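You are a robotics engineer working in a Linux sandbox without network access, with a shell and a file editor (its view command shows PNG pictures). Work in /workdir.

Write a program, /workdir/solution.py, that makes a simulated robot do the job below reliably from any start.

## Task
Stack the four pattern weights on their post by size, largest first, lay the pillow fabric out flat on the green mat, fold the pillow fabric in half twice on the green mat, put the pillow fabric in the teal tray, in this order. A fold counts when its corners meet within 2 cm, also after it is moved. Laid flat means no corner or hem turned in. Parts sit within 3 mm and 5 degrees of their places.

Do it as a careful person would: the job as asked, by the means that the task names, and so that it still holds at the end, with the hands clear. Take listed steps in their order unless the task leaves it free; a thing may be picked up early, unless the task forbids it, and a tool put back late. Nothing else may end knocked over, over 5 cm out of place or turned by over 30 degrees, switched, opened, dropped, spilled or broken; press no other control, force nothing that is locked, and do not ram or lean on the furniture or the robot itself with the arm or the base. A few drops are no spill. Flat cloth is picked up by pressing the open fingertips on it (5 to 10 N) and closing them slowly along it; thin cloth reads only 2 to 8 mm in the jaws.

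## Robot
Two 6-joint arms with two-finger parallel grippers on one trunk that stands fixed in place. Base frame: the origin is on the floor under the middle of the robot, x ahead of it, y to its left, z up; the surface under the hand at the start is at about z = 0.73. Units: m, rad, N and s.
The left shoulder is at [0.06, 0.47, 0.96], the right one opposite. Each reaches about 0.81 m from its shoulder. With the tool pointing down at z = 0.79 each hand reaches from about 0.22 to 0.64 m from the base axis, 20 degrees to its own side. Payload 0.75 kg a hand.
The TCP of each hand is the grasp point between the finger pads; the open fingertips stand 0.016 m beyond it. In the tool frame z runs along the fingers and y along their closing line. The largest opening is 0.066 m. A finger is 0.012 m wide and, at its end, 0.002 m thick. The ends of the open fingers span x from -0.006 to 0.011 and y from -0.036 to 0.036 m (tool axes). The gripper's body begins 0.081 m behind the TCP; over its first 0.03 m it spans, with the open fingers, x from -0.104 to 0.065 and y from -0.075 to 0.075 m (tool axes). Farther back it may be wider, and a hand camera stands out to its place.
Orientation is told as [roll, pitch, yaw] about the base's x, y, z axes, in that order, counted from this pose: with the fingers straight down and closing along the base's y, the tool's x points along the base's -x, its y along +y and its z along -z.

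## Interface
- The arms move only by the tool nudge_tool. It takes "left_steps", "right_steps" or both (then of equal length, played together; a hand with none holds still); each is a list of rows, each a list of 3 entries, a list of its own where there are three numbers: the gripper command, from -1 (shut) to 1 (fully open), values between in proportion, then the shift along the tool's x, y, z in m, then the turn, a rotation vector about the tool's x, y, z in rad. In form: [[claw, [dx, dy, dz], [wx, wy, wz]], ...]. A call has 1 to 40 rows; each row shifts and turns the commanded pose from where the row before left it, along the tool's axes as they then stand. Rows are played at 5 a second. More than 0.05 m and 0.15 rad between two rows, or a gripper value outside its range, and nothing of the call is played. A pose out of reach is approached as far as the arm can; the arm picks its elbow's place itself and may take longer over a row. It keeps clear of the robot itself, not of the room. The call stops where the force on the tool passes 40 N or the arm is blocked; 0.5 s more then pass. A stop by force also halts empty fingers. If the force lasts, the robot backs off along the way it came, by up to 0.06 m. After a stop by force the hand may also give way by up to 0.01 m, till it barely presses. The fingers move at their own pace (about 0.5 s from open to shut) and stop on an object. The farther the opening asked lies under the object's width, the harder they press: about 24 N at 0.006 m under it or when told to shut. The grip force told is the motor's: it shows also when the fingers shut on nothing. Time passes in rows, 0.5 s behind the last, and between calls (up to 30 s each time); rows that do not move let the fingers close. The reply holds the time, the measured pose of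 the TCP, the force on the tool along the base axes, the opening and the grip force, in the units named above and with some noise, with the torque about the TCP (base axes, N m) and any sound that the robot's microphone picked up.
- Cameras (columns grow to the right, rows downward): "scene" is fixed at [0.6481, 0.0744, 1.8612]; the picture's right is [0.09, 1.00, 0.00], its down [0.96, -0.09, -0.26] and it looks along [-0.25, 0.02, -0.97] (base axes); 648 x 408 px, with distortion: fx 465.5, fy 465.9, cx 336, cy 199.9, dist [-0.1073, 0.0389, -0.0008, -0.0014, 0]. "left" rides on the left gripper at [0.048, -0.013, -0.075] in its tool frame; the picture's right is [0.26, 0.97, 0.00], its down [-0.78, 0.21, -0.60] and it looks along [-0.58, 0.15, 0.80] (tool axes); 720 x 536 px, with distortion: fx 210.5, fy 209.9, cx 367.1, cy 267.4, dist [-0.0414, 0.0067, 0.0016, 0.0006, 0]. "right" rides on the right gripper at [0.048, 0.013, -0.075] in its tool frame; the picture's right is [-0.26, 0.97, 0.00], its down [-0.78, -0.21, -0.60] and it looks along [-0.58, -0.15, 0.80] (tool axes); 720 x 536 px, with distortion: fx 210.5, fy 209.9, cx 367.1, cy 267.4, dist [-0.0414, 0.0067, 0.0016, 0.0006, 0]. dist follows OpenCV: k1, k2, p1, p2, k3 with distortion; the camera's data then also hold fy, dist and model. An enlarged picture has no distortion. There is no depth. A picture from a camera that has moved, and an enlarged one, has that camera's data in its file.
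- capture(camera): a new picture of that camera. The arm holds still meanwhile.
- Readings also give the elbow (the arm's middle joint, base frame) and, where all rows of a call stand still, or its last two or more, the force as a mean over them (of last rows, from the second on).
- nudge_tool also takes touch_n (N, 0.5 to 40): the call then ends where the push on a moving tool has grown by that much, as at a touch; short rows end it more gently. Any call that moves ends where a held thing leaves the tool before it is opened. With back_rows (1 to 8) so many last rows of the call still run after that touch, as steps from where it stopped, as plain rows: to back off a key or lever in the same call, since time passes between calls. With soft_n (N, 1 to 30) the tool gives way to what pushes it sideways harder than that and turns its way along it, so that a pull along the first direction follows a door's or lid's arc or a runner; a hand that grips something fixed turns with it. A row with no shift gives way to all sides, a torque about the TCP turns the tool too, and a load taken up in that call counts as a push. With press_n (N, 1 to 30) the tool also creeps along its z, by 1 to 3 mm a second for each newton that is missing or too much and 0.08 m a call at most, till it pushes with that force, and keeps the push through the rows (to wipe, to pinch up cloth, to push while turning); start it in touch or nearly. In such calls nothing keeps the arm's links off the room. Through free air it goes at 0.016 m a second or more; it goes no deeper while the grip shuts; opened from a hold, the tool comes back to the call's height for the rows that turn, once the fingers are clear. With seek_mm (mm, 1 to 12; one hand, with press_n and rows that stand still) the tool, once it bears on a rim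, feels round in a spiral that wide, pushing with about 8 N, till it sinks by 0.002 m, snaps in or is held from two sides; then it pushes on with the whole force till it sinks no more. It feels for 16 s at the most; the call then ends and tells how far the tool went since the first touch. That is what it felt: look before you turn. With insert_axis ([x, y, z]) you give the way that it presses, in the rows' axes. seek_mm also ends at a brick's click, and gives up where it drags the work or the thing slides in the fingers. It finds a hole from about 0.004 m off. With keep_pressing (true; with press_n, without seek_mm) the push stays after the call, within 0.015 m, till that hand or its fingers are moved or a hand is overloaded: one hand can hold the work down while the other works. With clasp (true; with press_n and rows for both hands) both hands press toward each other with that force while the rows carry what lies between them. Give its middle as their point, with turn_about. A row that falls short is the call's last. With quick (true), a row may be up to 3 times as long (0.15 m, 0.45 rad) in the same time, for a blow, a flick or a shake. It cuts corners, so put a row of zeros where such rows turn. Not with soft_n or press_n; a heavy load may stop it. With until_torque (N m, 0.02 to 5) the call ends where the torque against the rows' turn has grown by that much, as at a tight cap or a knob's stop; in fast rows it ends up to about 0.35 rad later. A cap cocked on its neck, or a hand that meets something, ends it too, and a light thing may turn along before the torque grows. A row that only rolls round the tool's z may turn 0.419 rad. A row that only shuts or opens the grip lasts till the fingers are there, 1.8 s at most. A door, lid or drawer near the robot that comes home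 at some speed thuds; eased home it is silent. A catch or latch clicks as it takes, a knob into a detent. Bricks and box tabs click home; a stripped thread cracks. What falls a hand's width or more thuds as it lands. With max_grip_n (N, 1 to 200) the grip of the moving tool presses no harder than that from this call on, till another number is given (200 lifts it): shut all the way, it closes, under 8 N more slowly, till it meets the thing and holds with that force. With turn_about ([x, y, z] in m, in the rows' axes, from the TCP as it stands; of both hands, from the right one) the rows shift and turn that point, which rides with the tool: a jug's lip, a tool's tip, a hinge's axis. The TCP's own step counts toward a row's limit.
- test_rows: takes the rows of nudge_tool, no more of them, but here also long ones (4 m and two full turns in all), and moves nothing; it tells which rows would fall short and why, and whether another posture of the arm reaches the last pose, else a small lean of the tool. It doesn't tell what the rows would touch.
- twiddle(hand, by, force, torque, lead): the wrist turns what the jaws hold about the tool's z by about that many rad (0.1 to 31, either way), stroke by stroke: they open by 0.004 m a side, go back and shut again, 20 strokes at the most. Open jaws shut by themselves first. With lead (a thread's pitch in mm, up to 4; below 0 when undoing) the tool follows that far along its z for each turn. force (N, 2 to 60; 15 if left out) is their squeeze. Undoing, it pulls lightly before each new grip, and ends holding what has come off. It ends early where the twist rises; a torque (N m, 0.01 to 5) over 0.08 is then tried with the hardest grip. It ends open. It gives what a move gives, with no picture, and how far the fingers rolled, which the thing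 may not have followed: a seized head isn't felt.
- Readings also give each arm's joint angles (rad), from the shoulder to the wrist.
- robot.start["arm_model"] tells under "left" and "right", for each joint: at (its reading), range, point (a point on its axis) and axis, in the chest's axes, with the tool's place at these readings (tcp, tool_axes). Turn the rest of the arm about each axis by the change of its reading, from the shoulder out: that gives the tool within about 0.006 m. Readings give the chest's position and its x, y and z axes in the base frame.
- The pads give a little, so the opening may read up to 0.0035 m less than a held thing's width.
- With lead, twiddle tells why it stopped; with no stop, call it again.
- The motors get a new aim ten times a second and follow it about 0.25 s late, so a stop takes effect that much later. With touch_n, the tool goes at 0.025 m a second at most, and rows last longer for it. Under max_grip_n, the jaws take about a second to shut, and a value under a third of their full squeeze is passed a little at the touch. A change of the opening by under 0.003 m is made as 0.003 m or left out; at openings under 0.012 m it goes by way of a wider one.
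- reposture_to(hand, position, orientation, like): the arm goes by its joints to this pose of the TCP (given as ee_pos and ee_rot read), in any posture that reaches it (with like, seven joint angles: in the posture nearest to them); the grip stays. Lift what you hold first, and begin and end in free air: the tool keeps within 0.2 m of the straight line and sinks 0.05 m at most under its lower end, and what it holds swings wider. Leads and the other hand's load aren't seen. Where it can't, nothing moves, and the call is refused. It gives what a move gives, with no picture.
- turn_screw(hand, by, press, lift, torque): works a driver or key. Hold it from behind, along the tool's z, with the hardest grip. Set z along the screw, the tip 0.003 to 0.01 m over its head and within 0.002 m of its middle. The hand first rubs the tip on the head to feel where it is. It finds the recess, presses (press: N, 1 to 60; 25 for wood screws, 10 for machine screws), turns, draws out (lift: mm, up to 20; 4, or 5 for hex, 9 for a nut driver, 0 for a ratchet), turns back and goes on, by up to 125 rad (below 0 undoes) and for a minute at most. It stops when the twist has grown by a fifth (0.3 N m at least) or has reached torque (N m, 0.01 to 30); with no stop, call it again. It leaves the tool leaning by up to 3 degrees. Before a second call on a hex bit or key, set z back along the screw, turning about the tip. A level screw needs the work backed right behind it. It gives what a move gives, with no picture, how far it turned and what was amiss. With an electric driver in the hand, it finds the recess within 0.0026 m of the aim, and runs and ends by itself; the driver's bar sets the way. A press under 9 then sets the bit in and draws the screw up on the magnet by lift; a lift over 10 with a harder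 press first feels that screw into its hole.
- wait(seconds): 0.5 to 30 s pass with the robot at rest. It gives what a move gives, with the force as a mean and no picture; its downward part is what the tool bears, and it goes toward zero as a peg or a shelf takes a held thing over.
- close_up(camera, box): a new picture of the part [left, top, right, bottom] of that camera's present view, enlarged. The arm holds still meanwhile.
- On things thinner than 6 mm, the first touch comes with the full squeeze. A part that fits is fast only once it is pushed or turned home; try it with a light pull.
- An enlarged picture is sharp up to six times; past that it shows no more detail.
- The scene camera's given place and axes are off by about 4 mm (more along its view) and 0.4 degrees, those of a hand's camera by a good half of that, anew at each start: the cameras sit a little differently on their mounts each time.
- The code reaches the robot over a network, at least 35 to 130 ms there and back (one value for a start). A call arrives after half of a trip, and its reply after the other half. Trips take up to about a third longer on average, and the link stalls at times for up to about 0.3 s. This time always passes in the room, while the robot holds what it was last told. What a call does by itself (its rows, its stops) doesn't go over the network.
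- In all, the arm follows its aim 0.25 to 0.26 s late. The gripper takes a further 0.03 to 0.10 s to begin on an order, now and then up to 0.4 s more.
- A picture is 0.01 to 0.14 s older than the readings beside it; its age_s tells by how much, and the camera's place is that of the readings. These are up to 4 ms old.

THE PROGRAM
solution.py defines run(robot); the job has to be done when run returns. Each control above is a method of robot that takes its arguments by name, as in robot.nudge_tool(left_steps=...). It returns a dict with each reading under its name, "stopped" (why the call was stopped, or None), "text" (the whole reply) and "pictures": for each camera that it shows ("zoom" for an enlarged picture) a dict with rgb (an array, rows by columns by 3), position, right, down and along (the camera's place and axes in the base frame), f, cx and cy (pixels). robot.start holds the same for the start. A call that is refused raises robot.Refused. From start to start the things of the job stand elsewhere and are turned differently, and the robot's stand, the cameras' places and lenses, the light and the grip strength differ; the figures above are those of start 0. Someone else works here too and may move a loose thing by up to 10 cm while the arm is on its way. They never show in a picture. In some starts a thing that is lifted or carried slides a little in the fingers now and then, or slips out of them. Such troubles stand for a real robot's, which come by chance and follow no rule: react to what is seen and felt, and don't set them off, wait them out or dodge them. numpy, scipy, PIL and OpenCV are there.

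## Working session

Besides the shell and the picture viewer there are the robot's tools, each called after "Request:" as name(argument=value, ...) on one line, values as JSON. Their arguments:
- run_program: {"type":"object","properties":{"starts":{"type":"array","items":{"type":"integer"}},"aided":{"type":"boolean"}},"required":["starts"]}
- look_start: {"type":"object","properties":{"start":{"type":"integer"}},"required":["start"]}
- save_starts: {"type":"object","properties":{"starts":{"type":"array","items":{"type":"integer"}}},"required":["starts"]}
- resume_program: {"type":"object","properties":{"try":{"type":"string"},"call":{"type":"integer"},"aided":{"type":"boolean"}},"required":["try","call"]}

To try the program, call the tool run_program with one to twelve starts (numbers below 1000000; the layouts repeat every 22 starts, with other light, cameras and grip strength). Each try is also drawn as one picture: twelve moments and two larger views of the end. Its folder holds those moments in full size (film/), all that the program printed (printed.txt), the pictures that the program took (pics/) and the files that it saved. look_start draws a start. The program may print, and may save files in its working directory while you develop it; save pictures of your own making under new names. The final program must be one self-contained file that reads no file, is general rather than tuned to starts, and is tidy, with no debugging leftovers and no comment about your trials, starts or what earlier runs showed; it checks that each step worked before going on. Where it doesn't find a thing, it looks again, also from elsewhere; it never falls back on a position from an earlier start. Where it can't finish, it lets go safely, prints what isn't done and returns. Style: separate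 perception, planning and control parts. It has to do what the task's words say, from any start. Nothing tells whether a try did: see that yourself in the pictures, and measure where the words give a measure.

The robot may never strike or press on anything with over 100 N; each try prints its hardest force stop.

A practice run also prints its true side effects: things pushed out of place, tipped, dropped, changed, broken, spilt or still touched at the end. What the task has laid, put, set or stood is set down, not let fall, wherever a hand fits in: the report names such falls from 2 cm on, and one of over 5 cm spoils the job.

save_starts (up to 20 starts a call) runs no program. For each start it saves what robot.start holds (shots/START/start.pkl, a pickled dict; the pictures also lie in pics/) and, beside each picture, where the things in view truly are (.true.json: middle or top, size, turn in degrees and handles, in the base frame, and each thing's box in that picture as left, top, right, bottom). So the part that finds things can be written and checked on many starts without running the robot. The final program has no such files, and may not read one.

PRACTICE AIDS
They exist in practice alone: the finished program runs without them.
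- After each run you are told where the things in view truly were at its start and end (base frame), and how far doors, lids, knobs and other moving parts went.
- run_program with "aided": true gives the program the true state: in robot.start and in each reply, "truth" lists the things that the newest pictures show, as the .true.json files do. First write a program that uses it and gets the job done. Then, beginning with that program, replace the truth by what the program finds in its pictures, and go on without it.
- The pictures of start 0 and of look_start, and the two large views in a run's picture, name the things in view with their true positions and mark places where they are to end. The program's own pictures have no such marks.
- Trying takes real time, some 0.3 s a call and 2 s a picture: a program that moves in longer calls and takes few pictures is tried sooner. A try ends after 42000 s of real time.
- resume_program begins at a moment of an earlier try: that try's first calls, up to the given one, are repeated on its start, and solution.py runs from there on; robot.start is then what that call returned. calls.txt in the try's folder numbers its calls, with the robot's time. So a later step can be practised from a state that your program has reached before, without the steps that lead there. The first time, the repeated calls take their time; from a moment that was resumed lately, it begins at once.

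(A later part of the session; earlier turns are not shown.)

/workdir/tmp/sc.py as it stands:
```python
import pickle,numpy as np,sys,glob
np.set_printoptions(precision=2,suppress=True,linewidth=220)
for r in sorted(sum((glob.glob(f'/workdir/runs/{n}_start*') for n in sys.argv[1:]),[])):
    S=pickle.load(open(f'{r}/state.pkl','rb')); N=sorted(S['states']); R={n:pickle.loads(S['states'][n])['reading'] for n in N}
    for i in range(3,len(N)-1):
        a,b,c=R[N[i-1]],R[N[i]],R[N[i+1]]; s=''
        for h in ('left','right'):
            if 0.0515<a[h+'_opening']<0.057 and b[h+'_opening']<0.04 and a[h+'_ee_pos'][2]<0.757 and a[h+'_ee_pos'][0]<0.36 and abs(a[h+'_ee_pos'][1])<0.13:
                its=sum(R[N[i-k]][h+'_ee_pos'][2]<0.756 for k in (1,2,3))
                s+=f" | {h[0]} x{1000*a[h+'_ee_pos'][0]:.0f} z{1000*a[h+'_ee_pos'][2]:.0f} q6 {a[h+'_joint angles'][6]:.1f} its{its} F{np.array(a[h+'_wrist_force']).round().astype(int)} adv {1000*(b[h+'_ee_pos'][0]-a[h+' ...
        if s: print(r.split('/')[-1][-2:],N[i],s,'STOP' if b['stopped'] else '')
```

View /workdir/tmp/a.png

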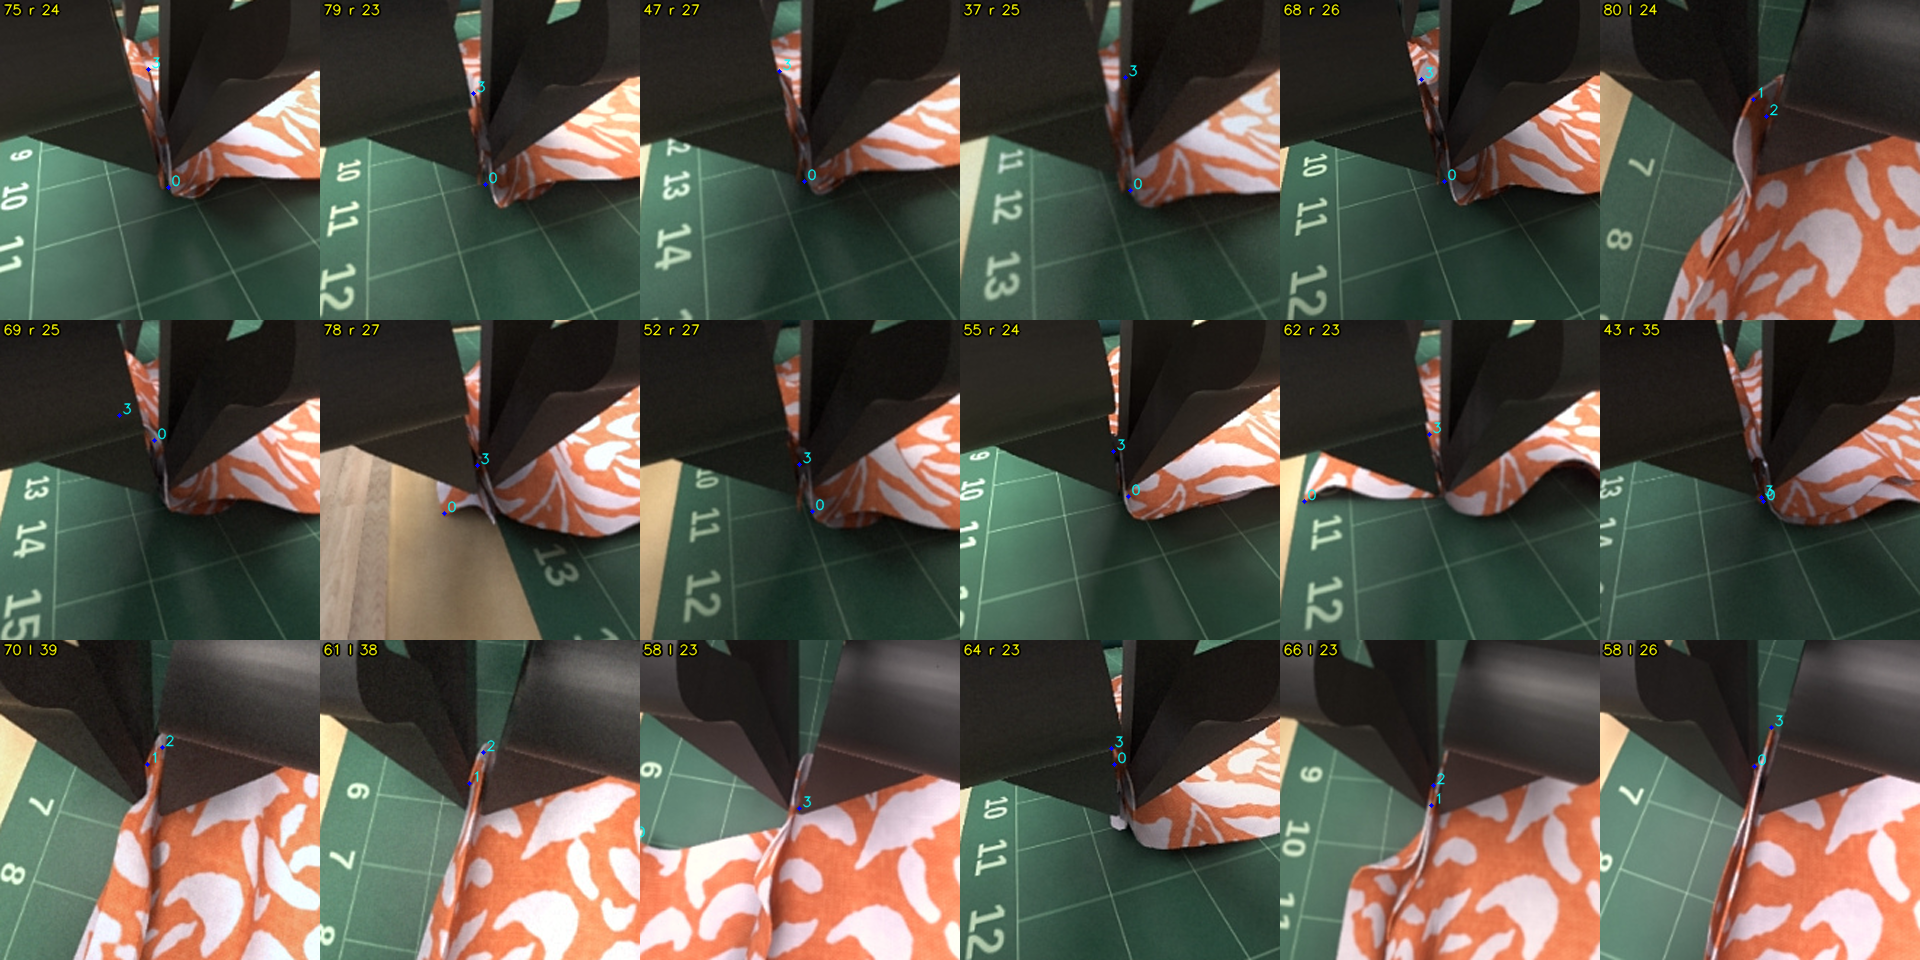

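```bash
cd /workdir && for s in 58 59 64 66 60 61 62 63 65; do echo "== $s"; awk '/NOTE MISHAP/{f=1} f' runs/151_start$s/log.txt | grep -E "PINCHED|NOTE (tip|MISHAP|FLAT)" | sed -E 's/^\[([0-9]+) ([0-9]+)s [0-9]+r\] (NOTE )?/\1 /; s/MISHAP.*/M\n/; s/PINCHED /P/; s/(left|right) /\1/; s/eft|ight//; s/tip //' | awk '{printf "%s; ", $0} /^$/{print ""}' | cut -c1-190 | head -12; done
```

```text
== 58
283 M; ; 
302 Pl0.0026; 314 [79,321,408,238][-2,-6,1]; 323 [93,318,406,238][1,-5,2]; 327 Pr0.0017; 348 [419,222,17,330][5,31,-5]; 357 [432,243,-1,349][32,13,-5]; 366 [434,240,15,337][34,1,-3]; 370 Pl0
535 Pl0.0012; 540 [522,536,532,514]None; 542 [522,536,532,514]None; 544 [522,536,532,514]None; 546 [522,536,532,514]None; 548 [522,536,532,514]None; 550 [522,536,532,514]None; 551 M; ; 
567 Pl0.0026; 572 [522,535,531,513]None; 574 [523,536,532,514]None; 576 [523,536,532,514]None; 578 [523,536,532,514]None; 580 [523,536,532,514]None; 582 [523,536,532,514]None; 583 M; ; 
599 Pl0.0023; 611 [31,322,442,235][12,-7,0]; 615 Pr0.0017; 636 [461,235,8,339][6,9,0]; 645 [463,237,4,341][-7,9,2]; 654 [468,239,1,344][-1,9,2]; 658 Pl0.0017; 675 Pr0.0026; 702 Pr0.0023; 711
840 Pl0.0012; 845 [527,534,534,533]None; 847 [527,534,534,533]None; 849 [527,534,534,533]None; 851 [528,535,535,534]None; 853 [528,535,535,534]None; 855 [528,535,535,534]None; 856 M; ; 
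872 Pl0.0026; 877 [528,536,536,535]None; 879 [528,536,536,535]None; 881 [528,536,536,535]None; 883 [528,536,536,535]None; 885 [528,536,536,535]None; 887 [528,536,536,535]None; 888 M; ; 
904 Pl0.0023; 909 [529,537,537,536]None; 911 [530,538,538,537]None; 913 [530,538,538,537]None; 915 [530,538,538,537]None; 917 [530,538,538,537]None; 919 [530,538,538,537]None; 920 M; ; 
== 59
270 M; ; 
284 Pl0.0024; 296 [47,325,411,214][3,4,14]; 300 Pr0.0017; 321 [457,240,25,340][-6,6,1]; 330 [456,244,14,340]None; 339 [459,241,20,342][0,6,1]; 343 Pl0.0014; 364 [20,356,473,232][7,0,1]; 368 
638 Pl0.0025; 643 [519,533,532,532]None; 645 [519,533,532,532]None; 647 [519,533,532,532]None; 649 [519,533,532,532]None; 651 [519,533,532,532]None; 653 [520,534,533,533]None; 654 M; ; 
670 Pl0.0017; 675 [518,532,531,531]None; 677 [518,532,531,531]None; 679 [519,533,532,532]None; 681 [519,533,532,532]None; 683 [519,533,532,532]None; 685 [519,533,532,532]None; 686 M; ; 
702 Pl0.002; 707 [519,533,532,532]None; 709 [519,533,532,532]None; 711 [519,533,532,532]None; 713 [519,533,532,532]None; 715 [519,533,532,532]None; 717 [520,534,533,533]None; 718 M; ; 
734 Pl0.0021; 739 [521,534,533,533]None; 741 [521,534,533,533]None; 743 [521,534,533,533]None; 745 [521,534,533,533]None; 747 [521,534,533,533]None; 749 [521,534,533,533]None; 750 M; ; 
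766 Pl0.002; 771 [520,533,532,532]None; 773 [520,533,532,532]None; 775 [520,533,532,532]None; 777 [520,533,532,532]None; 786 [586,599,598,598]None; 795 [601,614,613,613]None; 796 M; ; 
812 Pl0.0011; 824 [582,595,594,594]None; 833 [604,617,616,616]None; 842 [598,611,610,610]None; 844 [598,611,610,610]None; 853 [599,612,611,611]None; 862 [597,610,609,609]None; 863 M; ; 
879 Pl0.0013; 884 [521,534,533,533]None; 886 [521,534,533,533]None; 895 [581,594,593,593]None; 897 [581,594,593,593]None; 899 [581,594,593,593]None; 901 [582,595,594,594]None; 902 M; ; 
918 Pl0.0027; 930 [588,601,600,600]None; 939 [604,617,616,616]None; 948 [597,610,609,609]None; 957 [605,618,617,617]None; 966 [600,613,612,612]None; 975 [598,611,610,610]None; 976 M; ; 
992 Pl0.002; 1004 [590,602,601,601]None; 1013 [606,618,617,617]None; 1022 [599,611,610,610]None; 1031 [607,619,618,618]None; 1040 [602,614,613,613]None; 1049 [599,611,610,610]None; 1050 M; ;
== 64
340 M; ; 
352 Pl0.0025; 365 [63,330,412,222][0,4,-1]; 374 [81,319,405,232][1,3,-1]; 383 [60,327,410,223][-8,4,2]; 392 [76,324,409,230][2,6,2]; 396 Pr0.0017; 417 [398,219,20,334]None; 426 [411,228,-2,3
590 Pl0.0015; 595 [520,528,527,528]None; 597 [520,528,527,528]None; 599 [520,528,527,528]None; 601 [520,528,527,528]None; 603 [520,528,527,528]None; 605 [520,528,527,528]None; 606 M; ; 
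622 Pl0.0017; 627 [522,530,529,530]None; 629 [522,530,529,530]None; 631 [522,530,529,530]None; 633 [521,529,528,529]None; 635 [521,529,528,529]None; 637 [521,529,528,529]None; 638 M; ; 
654 Pl0.0025; 659 [519,527,526,527]None; 661 [519,527,526,527]None; 663 [519,527,526,527]None; 665 [519,527,526,527]None; 667 [519,527,526,527]None; 669 [519,527,526,527]None; 670 M; ; 
686 Pl0.0019; 691 [521,529,528,529]None; 693 [521,529,528,529]None; 695 [521,529,528,529]None; 697 [520,528,527,528]None; 699 [520,528,527,528]None; 701 [520,528,527,528]None; 702 M; ; 
718 Pl0.0015; 723 [523,531,530,531]None; 725 [521,529,528,529]None; 727 [521,529,528,529]None; 729 [521,529,528,529]None; 731 [521,529,528,529]None; 733 [521,529,528,529]None; 734 M; ; 
753 Pl0.0019; 758 [524,532,531,532]None; 760 [524,532,531,532]None; 762 [523,531,530,531]None; 764 [523,531,530,531]None; 766 [523,531,530,531]None; 768 [523,531,530,531]None; 769 M; ; 
787 Pl0.0017; 792 [523,531,530,531]None; 794 [523,531,530,531]None; 796 [523,531,530,531]None; 798 [523,531,530,531]None; 800 [522,530,529,530]None; 802 [522,530,529,530]None; 803 M; ; 
819 Pl0.0025; 831 [592,600,599,600]None; 840 [606,614,613,614]None; 849 [631,639,638,639]None; 858 [604,612,611,612]None; 867 [604,612,611,612]None; 876 [603,611,610,611]None; 877 M; ; 
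893 Pl0.0021; 905 [593,601,600,601]None; 914 [606,614,613,614]None; 923 [631,639,638,639]None; 932 [605,613,612,613]None; 941 [604,612,611,612]None; 950 [604,612,611,612]None; 951 M; ; 
967 Pl0.0011; 979 [585,593,592,593]None; 988 [606,614,613,614]None; 997 [628,636,635,636]None; 1006 [605,613,612,613]None; 1015 [603,611,610,611]None; 1024 [604,612,611,612]None; 1025 M; ; 
== 66
131 M; ; 
144 Pl0.004; 156 [291,-23,149,366][29,21,-3]; 165 [303,-24,191,358][8,-13,-5]; 174 [292,-19,161,364][-27,-10,-5]; 178 Pr0.0017; 195 Pl0.0021; 218 [214,456,387,24][6,2,0]; 227 [221,453,383,24
396 Pl0.0036; 408 [275,67,138,158][-5,0,6]; 412 Pr0.0017; 433 [24,320,431,210][8,0,6]; 442 [19,331,445,221][3,0,1]; 451 [7,347,464,235][-1,9,7]; 455 Pl0.0021; 473 Pr0.0023; 504 Pr0.0029; 514
774 Pl0.0017; 779 [529,522,522,530]None; 781 [529,522,522,530]None; 783 [529,522,522,530]None; 785 [529,522,522,530]None; 787 [529,522,522,530]None; 789 [529,522,522,530]None; 790 M; ; 
806 Pl0.0013; 811 [528,521,521,529]None; 813 [528,521,521,529]None; 815 [528,521,521,529]None; 817 [529,522,522,530]None; 819 [529,522,522,530]None; 821 [529,522,522,530]None; 822 M; ; 
838 Pl0.0025; 850 [597,589,590,597]None; 859 [613,605,606,613]None; 868 [606,598,599,606]None; 877 [615,607,608,615]None; 886 [610,602,603,610]None; 895 [604,596,597,604]None; 896 M; ; 
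912 Pl0.0013; 924 [596,588,589,596]None; 933 [612,604,605,612]None; 942 [605,597,598,605]None; 951 [614,606,607,614]None; 960 [611,603,604,611]None; 969 [605,597,598,605]None; 970 M; ; 
== 60
225 M; ; 
236 Pl0.004; 248 [37,295,313,77][137,-3,-12]; 257 [83,315,332,90][4,3,1]; 261 Pr0.0019; 277 Pl0.0013; 298 [347,-27,3,365][31,110,-29]; 307 [335,-20,-7,347][-27,93,-41]; 316 [359,-24,1,375][-
405 Pr0.0036; 417 [213,212,101,239][28,-18,0]; 426 [228,221,113,243][22,-6,0]; 435 [219,215,101,244][24,-13,0]; 444 [230,222,116,244][22,-5,-1]; 448 Pl0.0013; 469 [227,483,397,9][4,9,2]; 478
626 Pr0.0021; 638 [379,59,155,399][22,-13,0]; 649 [405,69,147,423][23,-22,0]; 653 Pl0.0; 665 [392,50,156,414][16,-20,9]; 669 Pl0.0015; 671 M; ; 
686 Pr0.0036; 698 [234,199,187,211][43,-16,14]; 707 [241,214,191,202][29,-17,-1]; 711 Pl0.0006; 722 [235,212,187,208][20,-20,1]; 726 Pl0.0006; 737 [238,214,189,208][21,-19,3]; 741 Pl0.0013; 
759 Pr0.0021; 772 [220,422,379,62][21,-23,1]; 781 [217,421,378,70][23,-22,0]; 790 [209,414,372,78][17,-21,1]; 794 Pl0.0008; 805 [215,422,380,63][13,-19,2]; 809 Pl0.0017; 830 [373,17,255,479]
957 Pr0.0023; 970 [162,326,326,50][-40,-73,-1]; 979 [154,334,339,47][24,-7,-1]; 988 [165,327,324,55][22,-19,0]; 997 [145,339,345,39][27,-8,-1]; 1001 Pl0.0017; 1003 M; ; 
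1019 Pr0.0021; 1024 [543,541,543,517]None; 1026 [543,541,543,517]None; 1028 [543,541,543,517]None; 1030 [543,541,543,517]None; 1032 [544,542,544,518]None; 1034 [544,542,544,518]None; 1035 M;
1052 Pr0.0023; 
== 61
188 M; ; 
199 Pl0.0023; 204 [533,525,513,533]None; 206 [533,525,513,533]None; 208 [533,525,513,533]None; 210 [533,525,513,533]None; 212 [533,525,513,533]None; 214 [533,525,513,533]None; 215 M; ; 
232 Pr0.0021; 245 [396,211,52,305][4,3,2]; 254 [395,216,72,315][-21,11,6]; 263 [395,225,51,305][3,1,2]; 272 [392,213,85,308][-8,4,3]; 276 Pl0.0017; 292 Pr0.0021; 317 Pr0.0025; 325 Pl0.0023; 
506 Pr0.0034; 518 [32,401,377,18][-3,-4,1]; 527 [24,401,375,3][-1,-3,1]; 536 [25,398,371,-8][3,-1,-1]; 540 Pl0.0063; 561 [365,16,203,431][-11,-3,4]; 570 [373,10,206,435][-14,-3,7]; 579 [393,
628 Pl0.0044; 640 [344,23,56,334][13,2,1]; 649 [378,43,77,371][175,44,-4]; 658 [341,39,41,336]None; 667 [356,46,53,344][34,-3,3]; 671 Pr0.0019; 692 [18,375,475,206][-3,-3,1]; 701 [19,387,484
863 Pl0.0023; 875 [468,184,25,352][8,3,17]; 884 [479,194,-6,369][-1,5,2]; 893 [497,212,-25,383][13,-1,16]; 897 Pr0.0019; 918 [18,321,461,209][-17,-16,14]; 922 Pl0.0019; 938 Pr0.0021; 
== 62
212 M; ; 
223 Pl0.0034; 235 [42,326,417,171][17,9,20]; 244 [39,321,411,169][-7,8,20]; 248 Pr0.0019; 265 Pl0.0019; 288 [227,162,369,12][-1,15,0]; 297 [240,167,374,15][-28,7,5]; 301 Pr0.0019; 317 Pl0.00
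664 Pl0.0023; 678 [321,70,46,307][96,110,-13]; 687 [394,220,75,293][19,-2,6]; 696 [413,232,38,297][1,-7,2]; 700 Pr0.0015; 717 Pl0.0019; 748 Pr0.0023; 759 Pl0.0019; 788 Pr0.0087; 797 Pl0.0023
819 Pl0.0023; 832 [333,11,120,311][59,32,-6]; 841 [358,-5,114,367][92,27,-8]; 850 [335,8,124,364]None; 859 [337,17,131,371][60,-28,-1]; 863 Pr0.0015; 879 Pl0.0042; 906 Pr0.0019; 917 Pl0.0038
937 Pl0.0008; 942 [545,510,542,546]None; 944 [545,510,542,546]None; 946 [545,510,542,546]None; 948 [545,510,542,546]None; 950 [545,510,542,546]None; 952 [545,510,542,546]None; 953 M; ; 
969 Pl0.003; 981 [270,310,217,78][-7,-9,0]; 990 [264,307,206,91][-4,-10,1]; 999 [256,300,197,96][-7,-14,0]; 1003 Pr0.0027; 1020 Pl0.0023; 
== 63
188 M; ; 
199 Pl0.0037; 211 [65,303,317,52][97,-5,4]; 220 [67,313,316,44][8,7,4]; 229 [71,302,316,58][8,4,3]; 238 [74,314,317,49][10,8,4]; 242 Pr0.0022; 259 Pl0.002; 282 [121,392,405,107][-2,-3,6]; 29
== 65
791 M; ; 
805 FLAT 1090 1.0; 812 Pl0.0019; 813 Pr0.0019; 838 Pl0.0027; 839 Pr0.0035; 858 M; ; 
869 Pl0.0018; 874 [526,526,506,529]None; 876 [526,526,506,529]None; 878 [526,526,506,529]None; 880 [525,525,505,528]None; 882 [526,526,506,529]None; 884 [526,526,506,529]None; 885 M; ; 
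903 Pl0.0021; 916 [430,244,79,337][6,7,0]; 925 [431,244,79,336][4,8,1]; 929 Pr0.0014; 950 [21,376,480,219][2,-9,3]; 959 [21,383,488,219][0,-3,3]; 968 [11,398,500,225][6,1,2]; 972 Pl0.0016; 9
```

```bash
cd /workdir && H=1 python3 tmp/hv.py 151 6 58:302,535,567,599,840,872 59:284,638,670,702 64:352,590,622,654 61:199,232 65:869,903; for x in 58:302 58:535 58:567 58:599 59:638 64:590 61:199 61:232 65:869 65:903; do s=${x%:*}; n=${x#*:}; awk -F'[][ ]' -v n=$n '$2>=n-5 && $2<=n' runs/151_start$s/log.txt | grep " err " | tail -1 | cut -c1-150; done
```

```text
[300 440s 1474r]    left [0.3581 0.0347 0.7339] err [ 2.7 -0.6  4.2] [-0.2 -0.4 -0.1] F [-0.7, 0.8, 6.0] o 0.0505 q [ 0.98  0.9   1.19 -0.05  1.03 -0.
[533 818s 3022r]    left [0.4164 0.0198 0.7478] err [ 7.4 -5.5 14. ] [-1.6 -1.   0.3] F [3.1, -3.8, 6.7] o 0.0493 q [0.89 0.74 1.75 2.54 0.11 3.03]
[565 869s 3099r]    left [0.4113 0.0234 0.7517] err [ 5.9 -4.2 14.1] [-1.2 -1.   0.3] F [3.4, -2.3, 5.4] o 0.0493 q [0.87 0.71 1.75 1.74 0.1  3.03]
[597 919s 3168r]    left [0.4113 0.0126 0.7411] err [ 5.6 -6.  13.5] [-1.4 -1.   0.1] F [3.2, -4.7, 4.5] o 0.0496 q [0.92 0.76 1.74 3.03 0.1  3.03]
[636 925s 3345r]    left [0.4006 0.0176 0.7389] err [ 9.9 -7.2 13.5] [-2.3 -0.6  1.3] F [3.9, -3.9, 6.6] o 0.0493 q [0.92 0.72 1.79 3.01 0.11 3.06]
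[588 869s 2987r]    left [ 0.4192 -0.0039  0.74  ] err [ 3.3 -5.2  7.2] [-0.7 -1.2 -0.5] F [3.5, -4.9, 2.7] o 0.0498 q [0.93 0.83 1.62 3.03 0.11 3.01]
[197 316s 1128r]    left [0.4197 0.0248 0.7467] err [ 9.4 -7.5 14.4] [-2.1 -0.7  1.3] F [3.5, -3.1, 5.3] o 0.0489 q [0.87 0.71 1.79 2.53 0.1  3.03]
[229 364s 1206r]    right [0.4251 0.0137 0.7346] err [1.3 2.  5.4] [ 0.3 -0.5 -0.4] F [2.6, 4.0, 9.7] o 0.0496 q [ 0.94  1.09  0.8  -0.02  1.09  0.18]
[867 1200s 4502r]    left [0.4062 0.0365 0.7411] err [  8.4 -10.8  14.4] [-2.7 -0.5  1.4] F [2.8, -5.9, 7.0] o 0.0499 q [0.89 0.68 1.87 3.02 0.11 3.06
[899 1248s 4558r]    left [0.4392 0.0607 0.7478] err [ 7.3 -9.7 15.1] [-1.2 -2.4 -1.7] F [0.9, -3.6, 6.5] o 0.0496 q [0.79 0.67 1.86 2.57 0.11 3.  ]Traceback (most recent call last):
  File "/workdir/tmp/hv.py", line 22, in <module>
    sheet(ims,cols,labels=lab)
    ~~~~~^^^^^^^^^^^^^^^^^^^^^
  File "/workdir/ld.py", line 18, in sheet
    H=max(i.shape[0] for i in ims); W=max(i.shape[1] for i in ims); M=np.zeros((H*((len(ims)+cols-1)//cols),W*cols,3),np.uint8)
ValueError: max() iterable argument is empty
```

View /workdir/tmp/a.png

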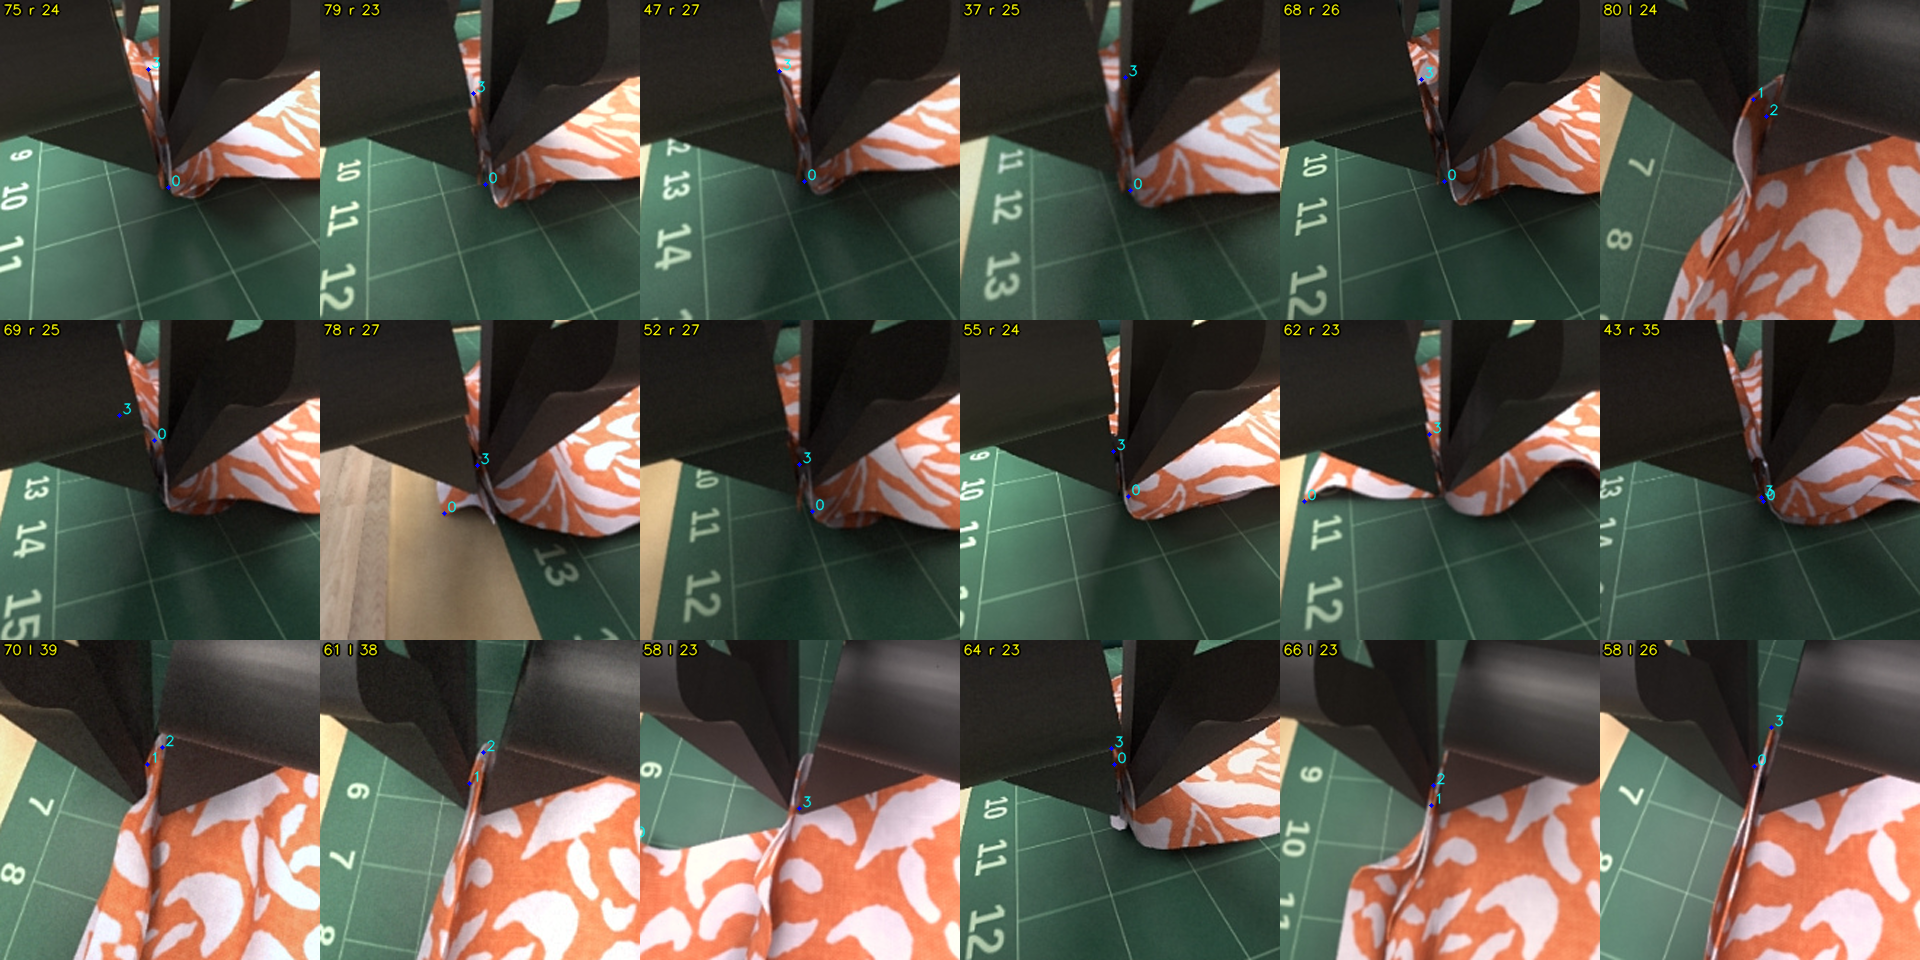

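```bash
cd /workdir && for s in 69 78 80 79; do echo "== $s"; awk '/NOTE beyond/{f=1} f' runs/152_start$s/log.txt | grep -E "PINCHED|NOTE (gap|fit|MISHAP|in |DONE|beyond)" | sed -E 's/^\[([0-9]+) ([0-9]+)s [0-9]+r\] (NOTE )?/\1 /' | awk '/ fit /{f=$3 $4 $5 $6 $7; next} {print $0, f; f=""}' | cut -c1-150; done
```

```text
== 69
414 beyond [[-1,1],[0,-1],[1,-2]] [[13,0],[8,2],[-2,-3],[4,7]] 
429 gap 24 [19,2,15] true 16 [[15,1,7],[9,3,1],[1,-2,2],[6,7,13]] 0.89[10.1-0.30.6]
445 gap 13 [7,3,12] true 12 [[4,2,11],[9,4,1],[1,-2,2],[4,4,11]] 0.93[6.40.5-0.3]
459 gap 11 [9,1,7] true 10 [[10,0,5],[8,3,1],[1,-2,2],[2,3,8]] 0.93[17.8-0.4-0.1]
475 gap 18 [11,1,16] true 11 [[10,-1,6],[9,4,1],[0,-1,2],[4,2,9]] 0.9[21.1-0.80.5]
491 gap 20 [8,1,19] true 9 [[8,0,6],[7,4,1],[0,-1,2],[3,1,7]] 0.89[18.9-0.70.6]
505 gap 14 [8,0,12] true 10 [[10,-2,5],[9,3,1],[0,-2,2],[4,2,7]] 0.9[20.8-0.70.3]
512 PINCHED left 0.004 
521 in 11 
525 gap 19 [14,-1,18] true 15 [[15,-2,10],[4,6,5],[1,0,6],[8,2,13]] 0.87[23.1-0.70.5]
535 in 9 
539 gap 19 [15,-3,16] true 14 [[15,-3,8],[4,4,5],[1,-2,6],[7,0,10]] 0.89[21.9-0.80.4]
549 in 9 
553 gap 21 [16,-1,19] true 14 [[14,-1,8],[4,6,5],[0,1,6],[6,1,11]] 0.88[18.7-0.60.6]
553 MISHAP the fabric's corners have parted in the tray 
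== 78
311 beyond [[-2,2],[-2,2],[18,-7]] [[2,5],[10,4],[-3,1],[8,0]] 
326 gap 11 [4,2,11] true 14 [[6,3,10],[13,4,1],[1,-1,1],[12,0,10]] 0.93[7.5-0.10.2]
342 gap 10 [2,2,11] true 13 [[5,3,11],[13,4,1],[1,-1,1],[11,0,10]] 0.94[7.7-0.10.3]
359 gap 19 [2,-5,10] true 14 [[4,-1,4],[11,5,1],[1,-1,2],[12,-8,1]] 0.9[8.7-0.10.1]
373 gap 16 [5,-11,11] true 17 [[8,-8,13],[11,3,1],[0,-2,1],[14,-4,5]] 0.94[9.70.3-0.2]
380 PINCHED left 0.0058 
393 gap 29 [13,-13,23] true 24 [[15,-12,17],[11,3,1],[0,-1,1],[15,-4,8]] 0.94[8.40.20.4]
409 gap 12 [0,-1,12] true 19 [[3,0,12],[9,15,1],[-3,10,1],[9,5,1]] 0.91[6.90.10.1]
423 gap 5 [0,-3,4] true 22 [[1,0,2],[9,20,1],[-1,16,2],[11,-1,1]] 0.83[9.8-0.1-0.2]
430 PINCHED left 0.0034 
439 in 6 
443 gap 26 [12,-21,8] true 27 [[13,-18,5],[2,6,6],[1,1,7],[16,-17,5]] 0.92[9.40.-0.1]
453 in 6 
457 gap 26 [13,-22,7] true 27 [[14,-19,5],[3,5,6],[2,0,7],[17,-17,5]] 0.92[11.2-0.1-0.1]
467 in 7 
471 gap 27 [14,-23,9] true 30 [[14,-22,9],[1,6,6],[1,1,7],[17,-18,5]] 0.94[9.3-0.-0.
471 MISHAP the fabric's corners have parted in the tray 
== 80
451 beyond [[-4,2],[4,-11],[4,-11]] [[-4,-1],[3,-11],[16,-7],[16,-8]] 
466 gap 27 [23,-6,14] true 24 [[-1,1,1],[6,-8,1],[20,-6,12],[19,-7,1]] 0.94[5.4-0.0.4]
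482 gap 23 [19,-9,10] true 23 [[-2,0,1],[7,-9,1],[17,-8,13],[20,-6,1]] 0.94[6.30.10.1]
498 gap 27 [20,-10,16] true 25 [[-1,0,1],[6,-10,1],[17,-9,15],[20,-6,1]] 0.95[5.-0.0.5]
514 gap 26 [19,-10,15] true 25 [[-1,0,1],[7,-10,1],[18,-10,15],[20,-6,1]] 0.94[6.-0.10.5]
531 gap 20 [15,-12,7] true 23 [[-1,1,1],[6,-8,1],[14,-10,6],[21,-6,0]] 0.95[9.3-0.-0.1]
531 MISHAP the fabric's corners do not meet 
== 79
267 beyond [[-3,0],[-2,-2],[-2,-2]] [[14,-1],[8,2],[-4,-2],[-5,-1]] 
282 gap 26 [22,-8,13] true 28 [[22,-8,17],[12,2,1],[0,0,1],[-1,-1,4]] 0.95[12.3-0.40.4]
298 gap 9 [1,2,10] true 20 [[2,0,14],[13,9,1],[2,5,1],[2,2,4]] 0.96[6.5-0.10.2]
312 gap 6 [-1,2,6] true 17 [[1,-1,3],[12,12,1],[0,7,1],[4,1,2]] 0.94[6.-0.10.1]
319 PINCHED left 0.0038 
328 in 3 
332 gap 13 [6,-8,13] true 18 [[4,-11,12],[10,4,5],[0,-1,6],[6,-7,9]] 0.95[11.8-0.10.2]
332 DONE 470 
```

```bash
cd /workdir && awk -F'[][ ]' '$2>=311 && $2<=345' runs/152_start71/log.txt | cut -c1-215; python3 tmp/sc.py 152 | cut -c1-200
```

```text
[311 403s 940r]    fabric [[0.29, -0.062, 0.731], [0.719, -0.053, 0.731], [0.723, -0.055, 0.731], [0.295, -0.063, 0.734]] open 0.51 top 0.746 {}
[311 403s 940r]    seen 0.0695 Rectangle(middle=array([0.4978, 0.0122]), size=array([0.4401, 0.1721]), yaw=np.float64(0.01873201139793944))
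[311 403s 940r] NOTE FOLD[-429,-9,0][-428,-8,3]
[311 403s 940r] NOTE size [17,5] 1.031
[312 411s 944r] NOTE near [-5,1,-3]
[314 413s 947r]    left [0.3033 0.0755 0.7318] err [-0.6 -0.2  3.2] [-0.2  0.1 -0. ] F [-0.5, 2.7, 10.5] o 0.0547 q [0.92 0.63 1.81 0.31 0.5  2.18]
[314 413s 947r]    right [ 0.2995 -0.045   0.7338] err [1.4 1.4 5.6] [ 0.4 -0.  -0.1] F [-3.3, -9.2, 16.6] o 0.0543 q [ 0.98  0.63  1.85  0.61  0.31 -1.17]
[315 414s 949r]    left [0.3036 0.0754 0.7317] err [-0.3 -0.3  5.7] [-0.3  0.2 -0.2] F [-6.7, 11.5, 22.0] o 0.0554 q [0.92 0.63 1.81 0.32 0.51 2.17]
[316 415s 954r]    >> nudge_tool ['stopped in row 3 (left hand): the force on the tool passed its limit at 48 N (the readings are from after the stop); the commanded pose is now the measured one']
[316 415s 954r] STOP stopped in row 3 (left hand): the force on the tool passed its limit at 48 N (the readings are from after the stop); the commanded pose is now the measured one
[317 417s 963r] PINCHED left 0.0049
[318 417s 964r] PINCHED right 0.0022
[320 418s 970r]    left [0.3281 0.0711 0.7357] err [-3.4 -1.6  4.7] [-0.2  0.  -0.5] F [-2.4, 0.7, 9.3] o 0.0049 q [0.88 0.66 1.73 0.31 0.55 2.15]
[320 418s 970r]    right [ 0.3274 -0.0441  0.7347] err [0.4 1.  3.9] [ 0.3  0.2 -0.2] F [-3.4, -3.8, 7.8] o 0.0022 q [ 0.92  0.66  1.77  0.59  0.36 -1.18]
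[326 425s 987r]    left [0.2972 0.0735 0.7324] err [ 2.7 -2.   3.7] [-0.4 -0.3  0.1] F [0.6, 1.0, 9.3] o 0.054 q [0.94 0.62 1.83 0.31 0.49 2.2 ]
[326 425s 987r]    right [ 0.2962 -0.0447  0.7341] err [2.4 2.3 5.8] [ 0.4  0.1 -0.3] F [-4.9, -10.3, 18.2] o 0.0545 q [ 0.98  0.63  1.85  0.61  0.3  -1.15]
[327 426s 990r]    left [0.2975 0.0732 0.7325] err [ 3.  -2.2  5.8] [-0.6 -0.3 -0.1] F [0.3, 3.1, 15.3] o 0.0545 q [0.93 0.62 1.83 0.32 0.48 2.19]
[329 430s 1013r] PINCHED left 0.0071
[330 430s 1014r] PINCHED right 0.0029
[332 431s 1019r]    left [0.3219 0.0721 0.7326] err [-3.  -4.1  1.5] [-0.4 -0.  -0.6] F [-0.5, -1.5, 6.0] o 0.0076 q [0.89 0.66 1.75 0.32 0.53 2.14]
[333 432s 1023r]    left [0.3227 0.0714 0.7324] err [-2.2 -4.9  3.2] [-0.5 -0.4 -0.4] F [-1.5, -0.6, 7.8] o 0.0071 q [0.89 0.66 1.75 0.32 0.52 2.15]
[337 437s 1040r]    left [0.2923 0.0739 0.7325] err [ 0.3 -2.   3.7] [-0.3 -0.2 -0. ] F [-0.7, 1.1, 9.9] o 0.054 q [0.94 0.62 1.84 0.31 0.48 2.21]
[338 438s 1042r]    left [0.2926 0.074  0.7324] err [ 0.6 -1.9  5.6] [-0.4 -0.1  0. ] F [-3.2, 4.5, 15.0] o 0.0545 q [0.94 0.62 1.84 0.31 0.48 2.2 ]
[340 442s 1056r] PINCHED left 0.0069
[342 443s 1060r]    left [0.3231 0.0723 0.7323] err [ 2.8 -2.   1.2] [-0.4 -0.3 -0.1] F [-0.8, 1.7, 6.2] o 0.0069 q [0.89 0.66 1.76 0.31 0.52 2.16]
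[343 443s 1064r]    left [0.3237 0.0717 0.7321] err [ 3.5 -2.7  3.3] [-0.6 -0.5 -0. ] F [-0.8, 2.0, 7.0] o 0.0069 q [0.89 0.66 1.76 0.32 0.52 2.15]
69 392  | l x299 z749 q6 2.2 its2 F[-4  7 19] adv 27 F[-4  3 14] o4.0 | r x294 z747 q6 -1.1 its2 F[-1 -5 15] adv 21 F[-4 -2 10] o2.5 
70 353  | l x295 z748 q6 2.4 its2 F[-2  5 18] adv 24 F[-5  3  9] o3.9 | r x290 z745 q6 -1.4 its2 F[-3 -9 16] adv 24 F[-4 -2 10] o3.5 
71 316  | l x316 z745 q6 2.2 its2 F[-7 12 22] adv -4 F[ 0 -1  1] o4.9 | r x305 z750 q6 -1.2 its2 F[-4 -9 16] adv -1 F[4 3 2] o2.2 STOP
71 328  | l x310 z746 q6 2.2 its2 F[ 0  3 15] adv 23 F[-6  4 12] o7.1 | r x302 z750 q6 -1.2 its2 F[ -3 -10  19] adv 23 F[-6 -4  9] o2.9 
71 339  | l x305 z746 q6 2.2 its2 F[-3  4 15] adv 26 F[-6  4 11] o6.9 
71 349  | l x313 z746 q6 2.2 its2 F[-3  5 15] adv 23 F[-4  3 11] o5.3 
75 245  | l x311 z745 q6 2.1 its1 F[ 0  3 15] adv 27 F[-5  2 10] o4.8 | r x297 z745 q6 -1.1 its1 F[-1 -6 13] adv 24 F[-4 -1  8] o2.4 
77 257  | l x310 z750 q6 2.1 its2 F[-6  7 23] adv 26 F[-2  1 10] o8.1 | r x302 z753 q6 -1.3 its2 F[-4 -8 14] adv 27 F[-3 -2  7] o2.9 
77 266  | l x305 z750 q6 2.1 its1 F[-2  3 14] adv 26 F[-4  3  8] o2.1 
77 277  | l x302 z751 q6 2.1 its1 F[ 0  4 16] adv 26 F[-3  2  6] o2.3 
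78 290  | l x276 z746 q6 2.3 its2 F[-5  5 18] adv 25 F[-5  3 14] o2.4 | r x285 z747 q6 -1.2 its2 F[-2 -3  8] adv 21 F[-4 -3  9] o2.7 
79 245  | l x307 z741 q6 2.1 its2 F[-2  4 16] adv 26 F[-3  4  9] o4.0 | r x301 z754 q6 -1.3 its1 F[-3 -9 13] adv 24 F[-3 -2  8] o2.3 
80 421  | l x288 z747 q6 2.3 its1 F[-1  2 16] adv 23 F[-5  4  9] o2.4 | r x275 z746 q6 -1.1 its1 F[-1 -5 10] adv 24 F[-3 -2  7] o9.6 
80 430  | r x271 z746 q6 -1.1 its1 F[-3 -6 11] adv 24 F[-4 -4  7] o2.4 
```

```bash
cd /workdir && grep -l "uppermost_corner" tmp/*.py *.py | grep -v -E "core|solution" | xargs ls -lt | head -5; nproc; for r in 149 150 151 152; do grep -h -B1 "NOTE gap" runs/${r}_start*/log.txt | grep -v "^--" | paste - - | sed -E 's/.*NOTE fit ([0-9.]+) (\[[^]]*\]).*NOTE gap ([0-9]+) (\[[^]]*\]) true ([0-9]+) .*/\3 \5/' ; done | awk 'NF==2{d=$1-$2; n++; s+=d; ss+=d*d; if($1<=18&&$2>20)fa++; if($1>18&&$2<=18)fr++; if($1<=18)a++} END{print n,s/n,sqrt(ss/n),"acc",a,"false acc",fa,"false rej",fr}'
```

```text
-rw-r--r-- 1 agent agent 2108 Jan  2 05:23 tmp/gapset.py
2
105 -2.8 9.3054 acc 62 false acc 11 false rej 8
```

```bash
cd /workdir && cat tmp/gapset.py; for r in 149 150 151 152; do for d in runs/${r}_start*; do grep -h -B1 "NOTE gap" $d/log.txt | grep -v "^--" | paste - - | sed -E "s/^\[([0-9]+).*NOTE fit ([0-9.]+) (\[[^]]*\]).*NOTE gap ([0-9]+) (\[[^]]*\]) true ([0-9]+) (.*)/\4 \6 ${d#runs/} \1 \5 \7 \2/" ; done; done | awk '($1<=18&&$2>20)||($1>18&&$2<=18)' | cut -c1-150
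```

```text
import sys,re; sys.path.insert(0,'/workdir')
from ld import *
def sil(v,mid,R=.32,h=.003):
    top=TopView(v,mid,R,.001,h); return Silhouette(top,fabric_patches(top)[0])
def cases(*pats):
    for r in sum((runs(p+'_*') for p in pats),[]):
        L=open(f'runs/{r}/log.txt').read().splitlines(); num=lambda l:int(l[1:].split()[0])
        G=[num(l) for l in L if 'NOTE gap' in l]
        if not G: continue
        V={v.n:v for v in views(r)}; off=state(r)['keep']['off']; C=lambda v:(np.array(v.truth['pillow fabric']['own_corners'])+off)
        fl=[num(l) for l in L if 'NOTE FLAT' in l]
        if fl: flat=V[fl[0]]
        else: flat={v.n:v for v in views('133_start22')}[[int(l[1:].split()[0]) for l in open('runs/133_start22/log.txt') if 'NOTE FLAT' in l][0]]
        flat=sil(flat,np.array(flat.truth['pillow fabric']['own_corners']).mean(0)[:2])
        for n in G:
            hv=[V[k] for k in sorted(V) if k<=n and V[k].hand][-2:]; sv=[V[k] for k in sorted(V) if k<=n and not V[k].hand][-1]
            floor=0.004*(hv[0].hand=='left')
            S=sil(sv,np.array(sv.truth['pillow fabric']['centre'][:2]),.2,floor+.003)
            yield r,n,flat,S,hv,C(hv[1]),floor
if __name__=='__main__':
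    ss=lambda v:'['+','.join(f'{x:3.0f}' for x in v)+']'
    for r,n,flat,S,hv,C,floor in cases(*sys.argv[1:]):
        corner=loose_corner(S,'right'); fig=flat.corner_figure()
        U=uppermost_corner(hv,corner,fig); loc=lambda q:1000*corner.axes@(q[:2]-C[2,:2])
        out=[]
        for v in hv:
            top=TopView(v,corner.place,0.06,0.0005,floor+0.003); rim=top.outline(fabric_patches(top)[0]); rim=rim[length(rim-corner.place)<0.03]
            T=np.array([rim[np.argmin(rim@(np.array(w)@corner.axes))] for w in ((1,.35),(1,1),(.35,1))]); out.append(T)
        est=[round(1000*length((lambda P:P[:,None]-P[None])(np.vstack([above(T,floor+.001),U]))).max()) for T in out] if U is not None else None
        print(r[:3],r[-2:],n,'true',round(1000*length(C[:,None]-C[None]).max()),est,'c0',ss(loc(C[0])),'c3',ss(loc(C[3])),'U',U is not None and ss(loc(U)),'T',*[ss(loc(t)) for t in out[0]])
2 76 149_start35 298 [-1,1,3] [[72,-6,18],[12,3,1],[0,-1,1],[-2,2,3]] 0.96
11 28 149_start35 321 [11,1,4] [[21,1,23],[9,3,5],[-1,0,5],[5,3,8]] 0.89
6 23 149_start38 383 [0,2,11] [[0,-1,9],[-6,15,5],[-11,12,6],[-15,15,11]] 0.96
9 27 149_start42 286 [6,-2,8] [[6,-1,6],[25,-8,1],[15,-14,1],[-1,-1,2]] 0.96
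15 22 149_start42 323 [13,-3,10] [[13,-3,10],[10,3,5],[1,0,6],[-5,8,8]] 0.96
19 16 150_start47 233 [9,-4,17] [[12,-4,16],[8,3,2],[2,-2,5],[9,0,7]] 0.94
17 21 151_start58 246 [15,-2,8] [[16,-4,14],[10,6,1],[3,-4,2],[-1,-2,2]] 0.91
20 16 151_start59 236 [9,3,19] [[7,0,16],[5,2,1],[0,-2,2],[6,3,5]] 0.94
11 24 151_start62 597 [9,3,7] [[1,-1,7],[10,3,6],[12,1,12],[23,-4,1]] 0.94
11 24 151_start62 613 [8,4,7] [[1,-1,6],[9,4,5],[10,3,12],[23,-4,1]] 0.94
13 24 151_start62 627 [11,4,6] [[0,-1,4],[9,4,4],[17,2,4],[24,-3,1]] 0.91
11 24 151_start62 643 [9,4,5] [[-1,-1,4],[8,5,3],[12,3,4],[23,-3,1]] 0.93
24 16 152_start69 429 [19,2,15] [[15,1,7],[9,3,1],[1,-2,2],[6,7,13]] 0.89
20 9 152_start69 491 [8,1,19] [[8,0,6],[7,4,1],[0,-1,2],[3,1,7]] 0.89
19 15 152_start69 525 [14,-1,18] [[15,-2,10],[4,6,5],[1,0,6],[8,2,13]] 0.87
19 14 152_start69 539 [15,-3,16] [[15,-3,8],[4,4,5],[1,-2,6],[7,0,10]] 0.89
21 14 152_start69 553 [16,-1,19] [[14,-1,8],[4,6,5],[0,1,6],[6,1,11]] 0.88
19 14 152_start78 359 [2,-5,10] [[4,-1,4],[11,5,1],[1,-1,2],[12,-8,1]] 0.9
5 22 152_start78 423 [0,-3,4] [[1,0,2],[9,20,1],[-1,16,2],[11,-1,1]] 0.83
```

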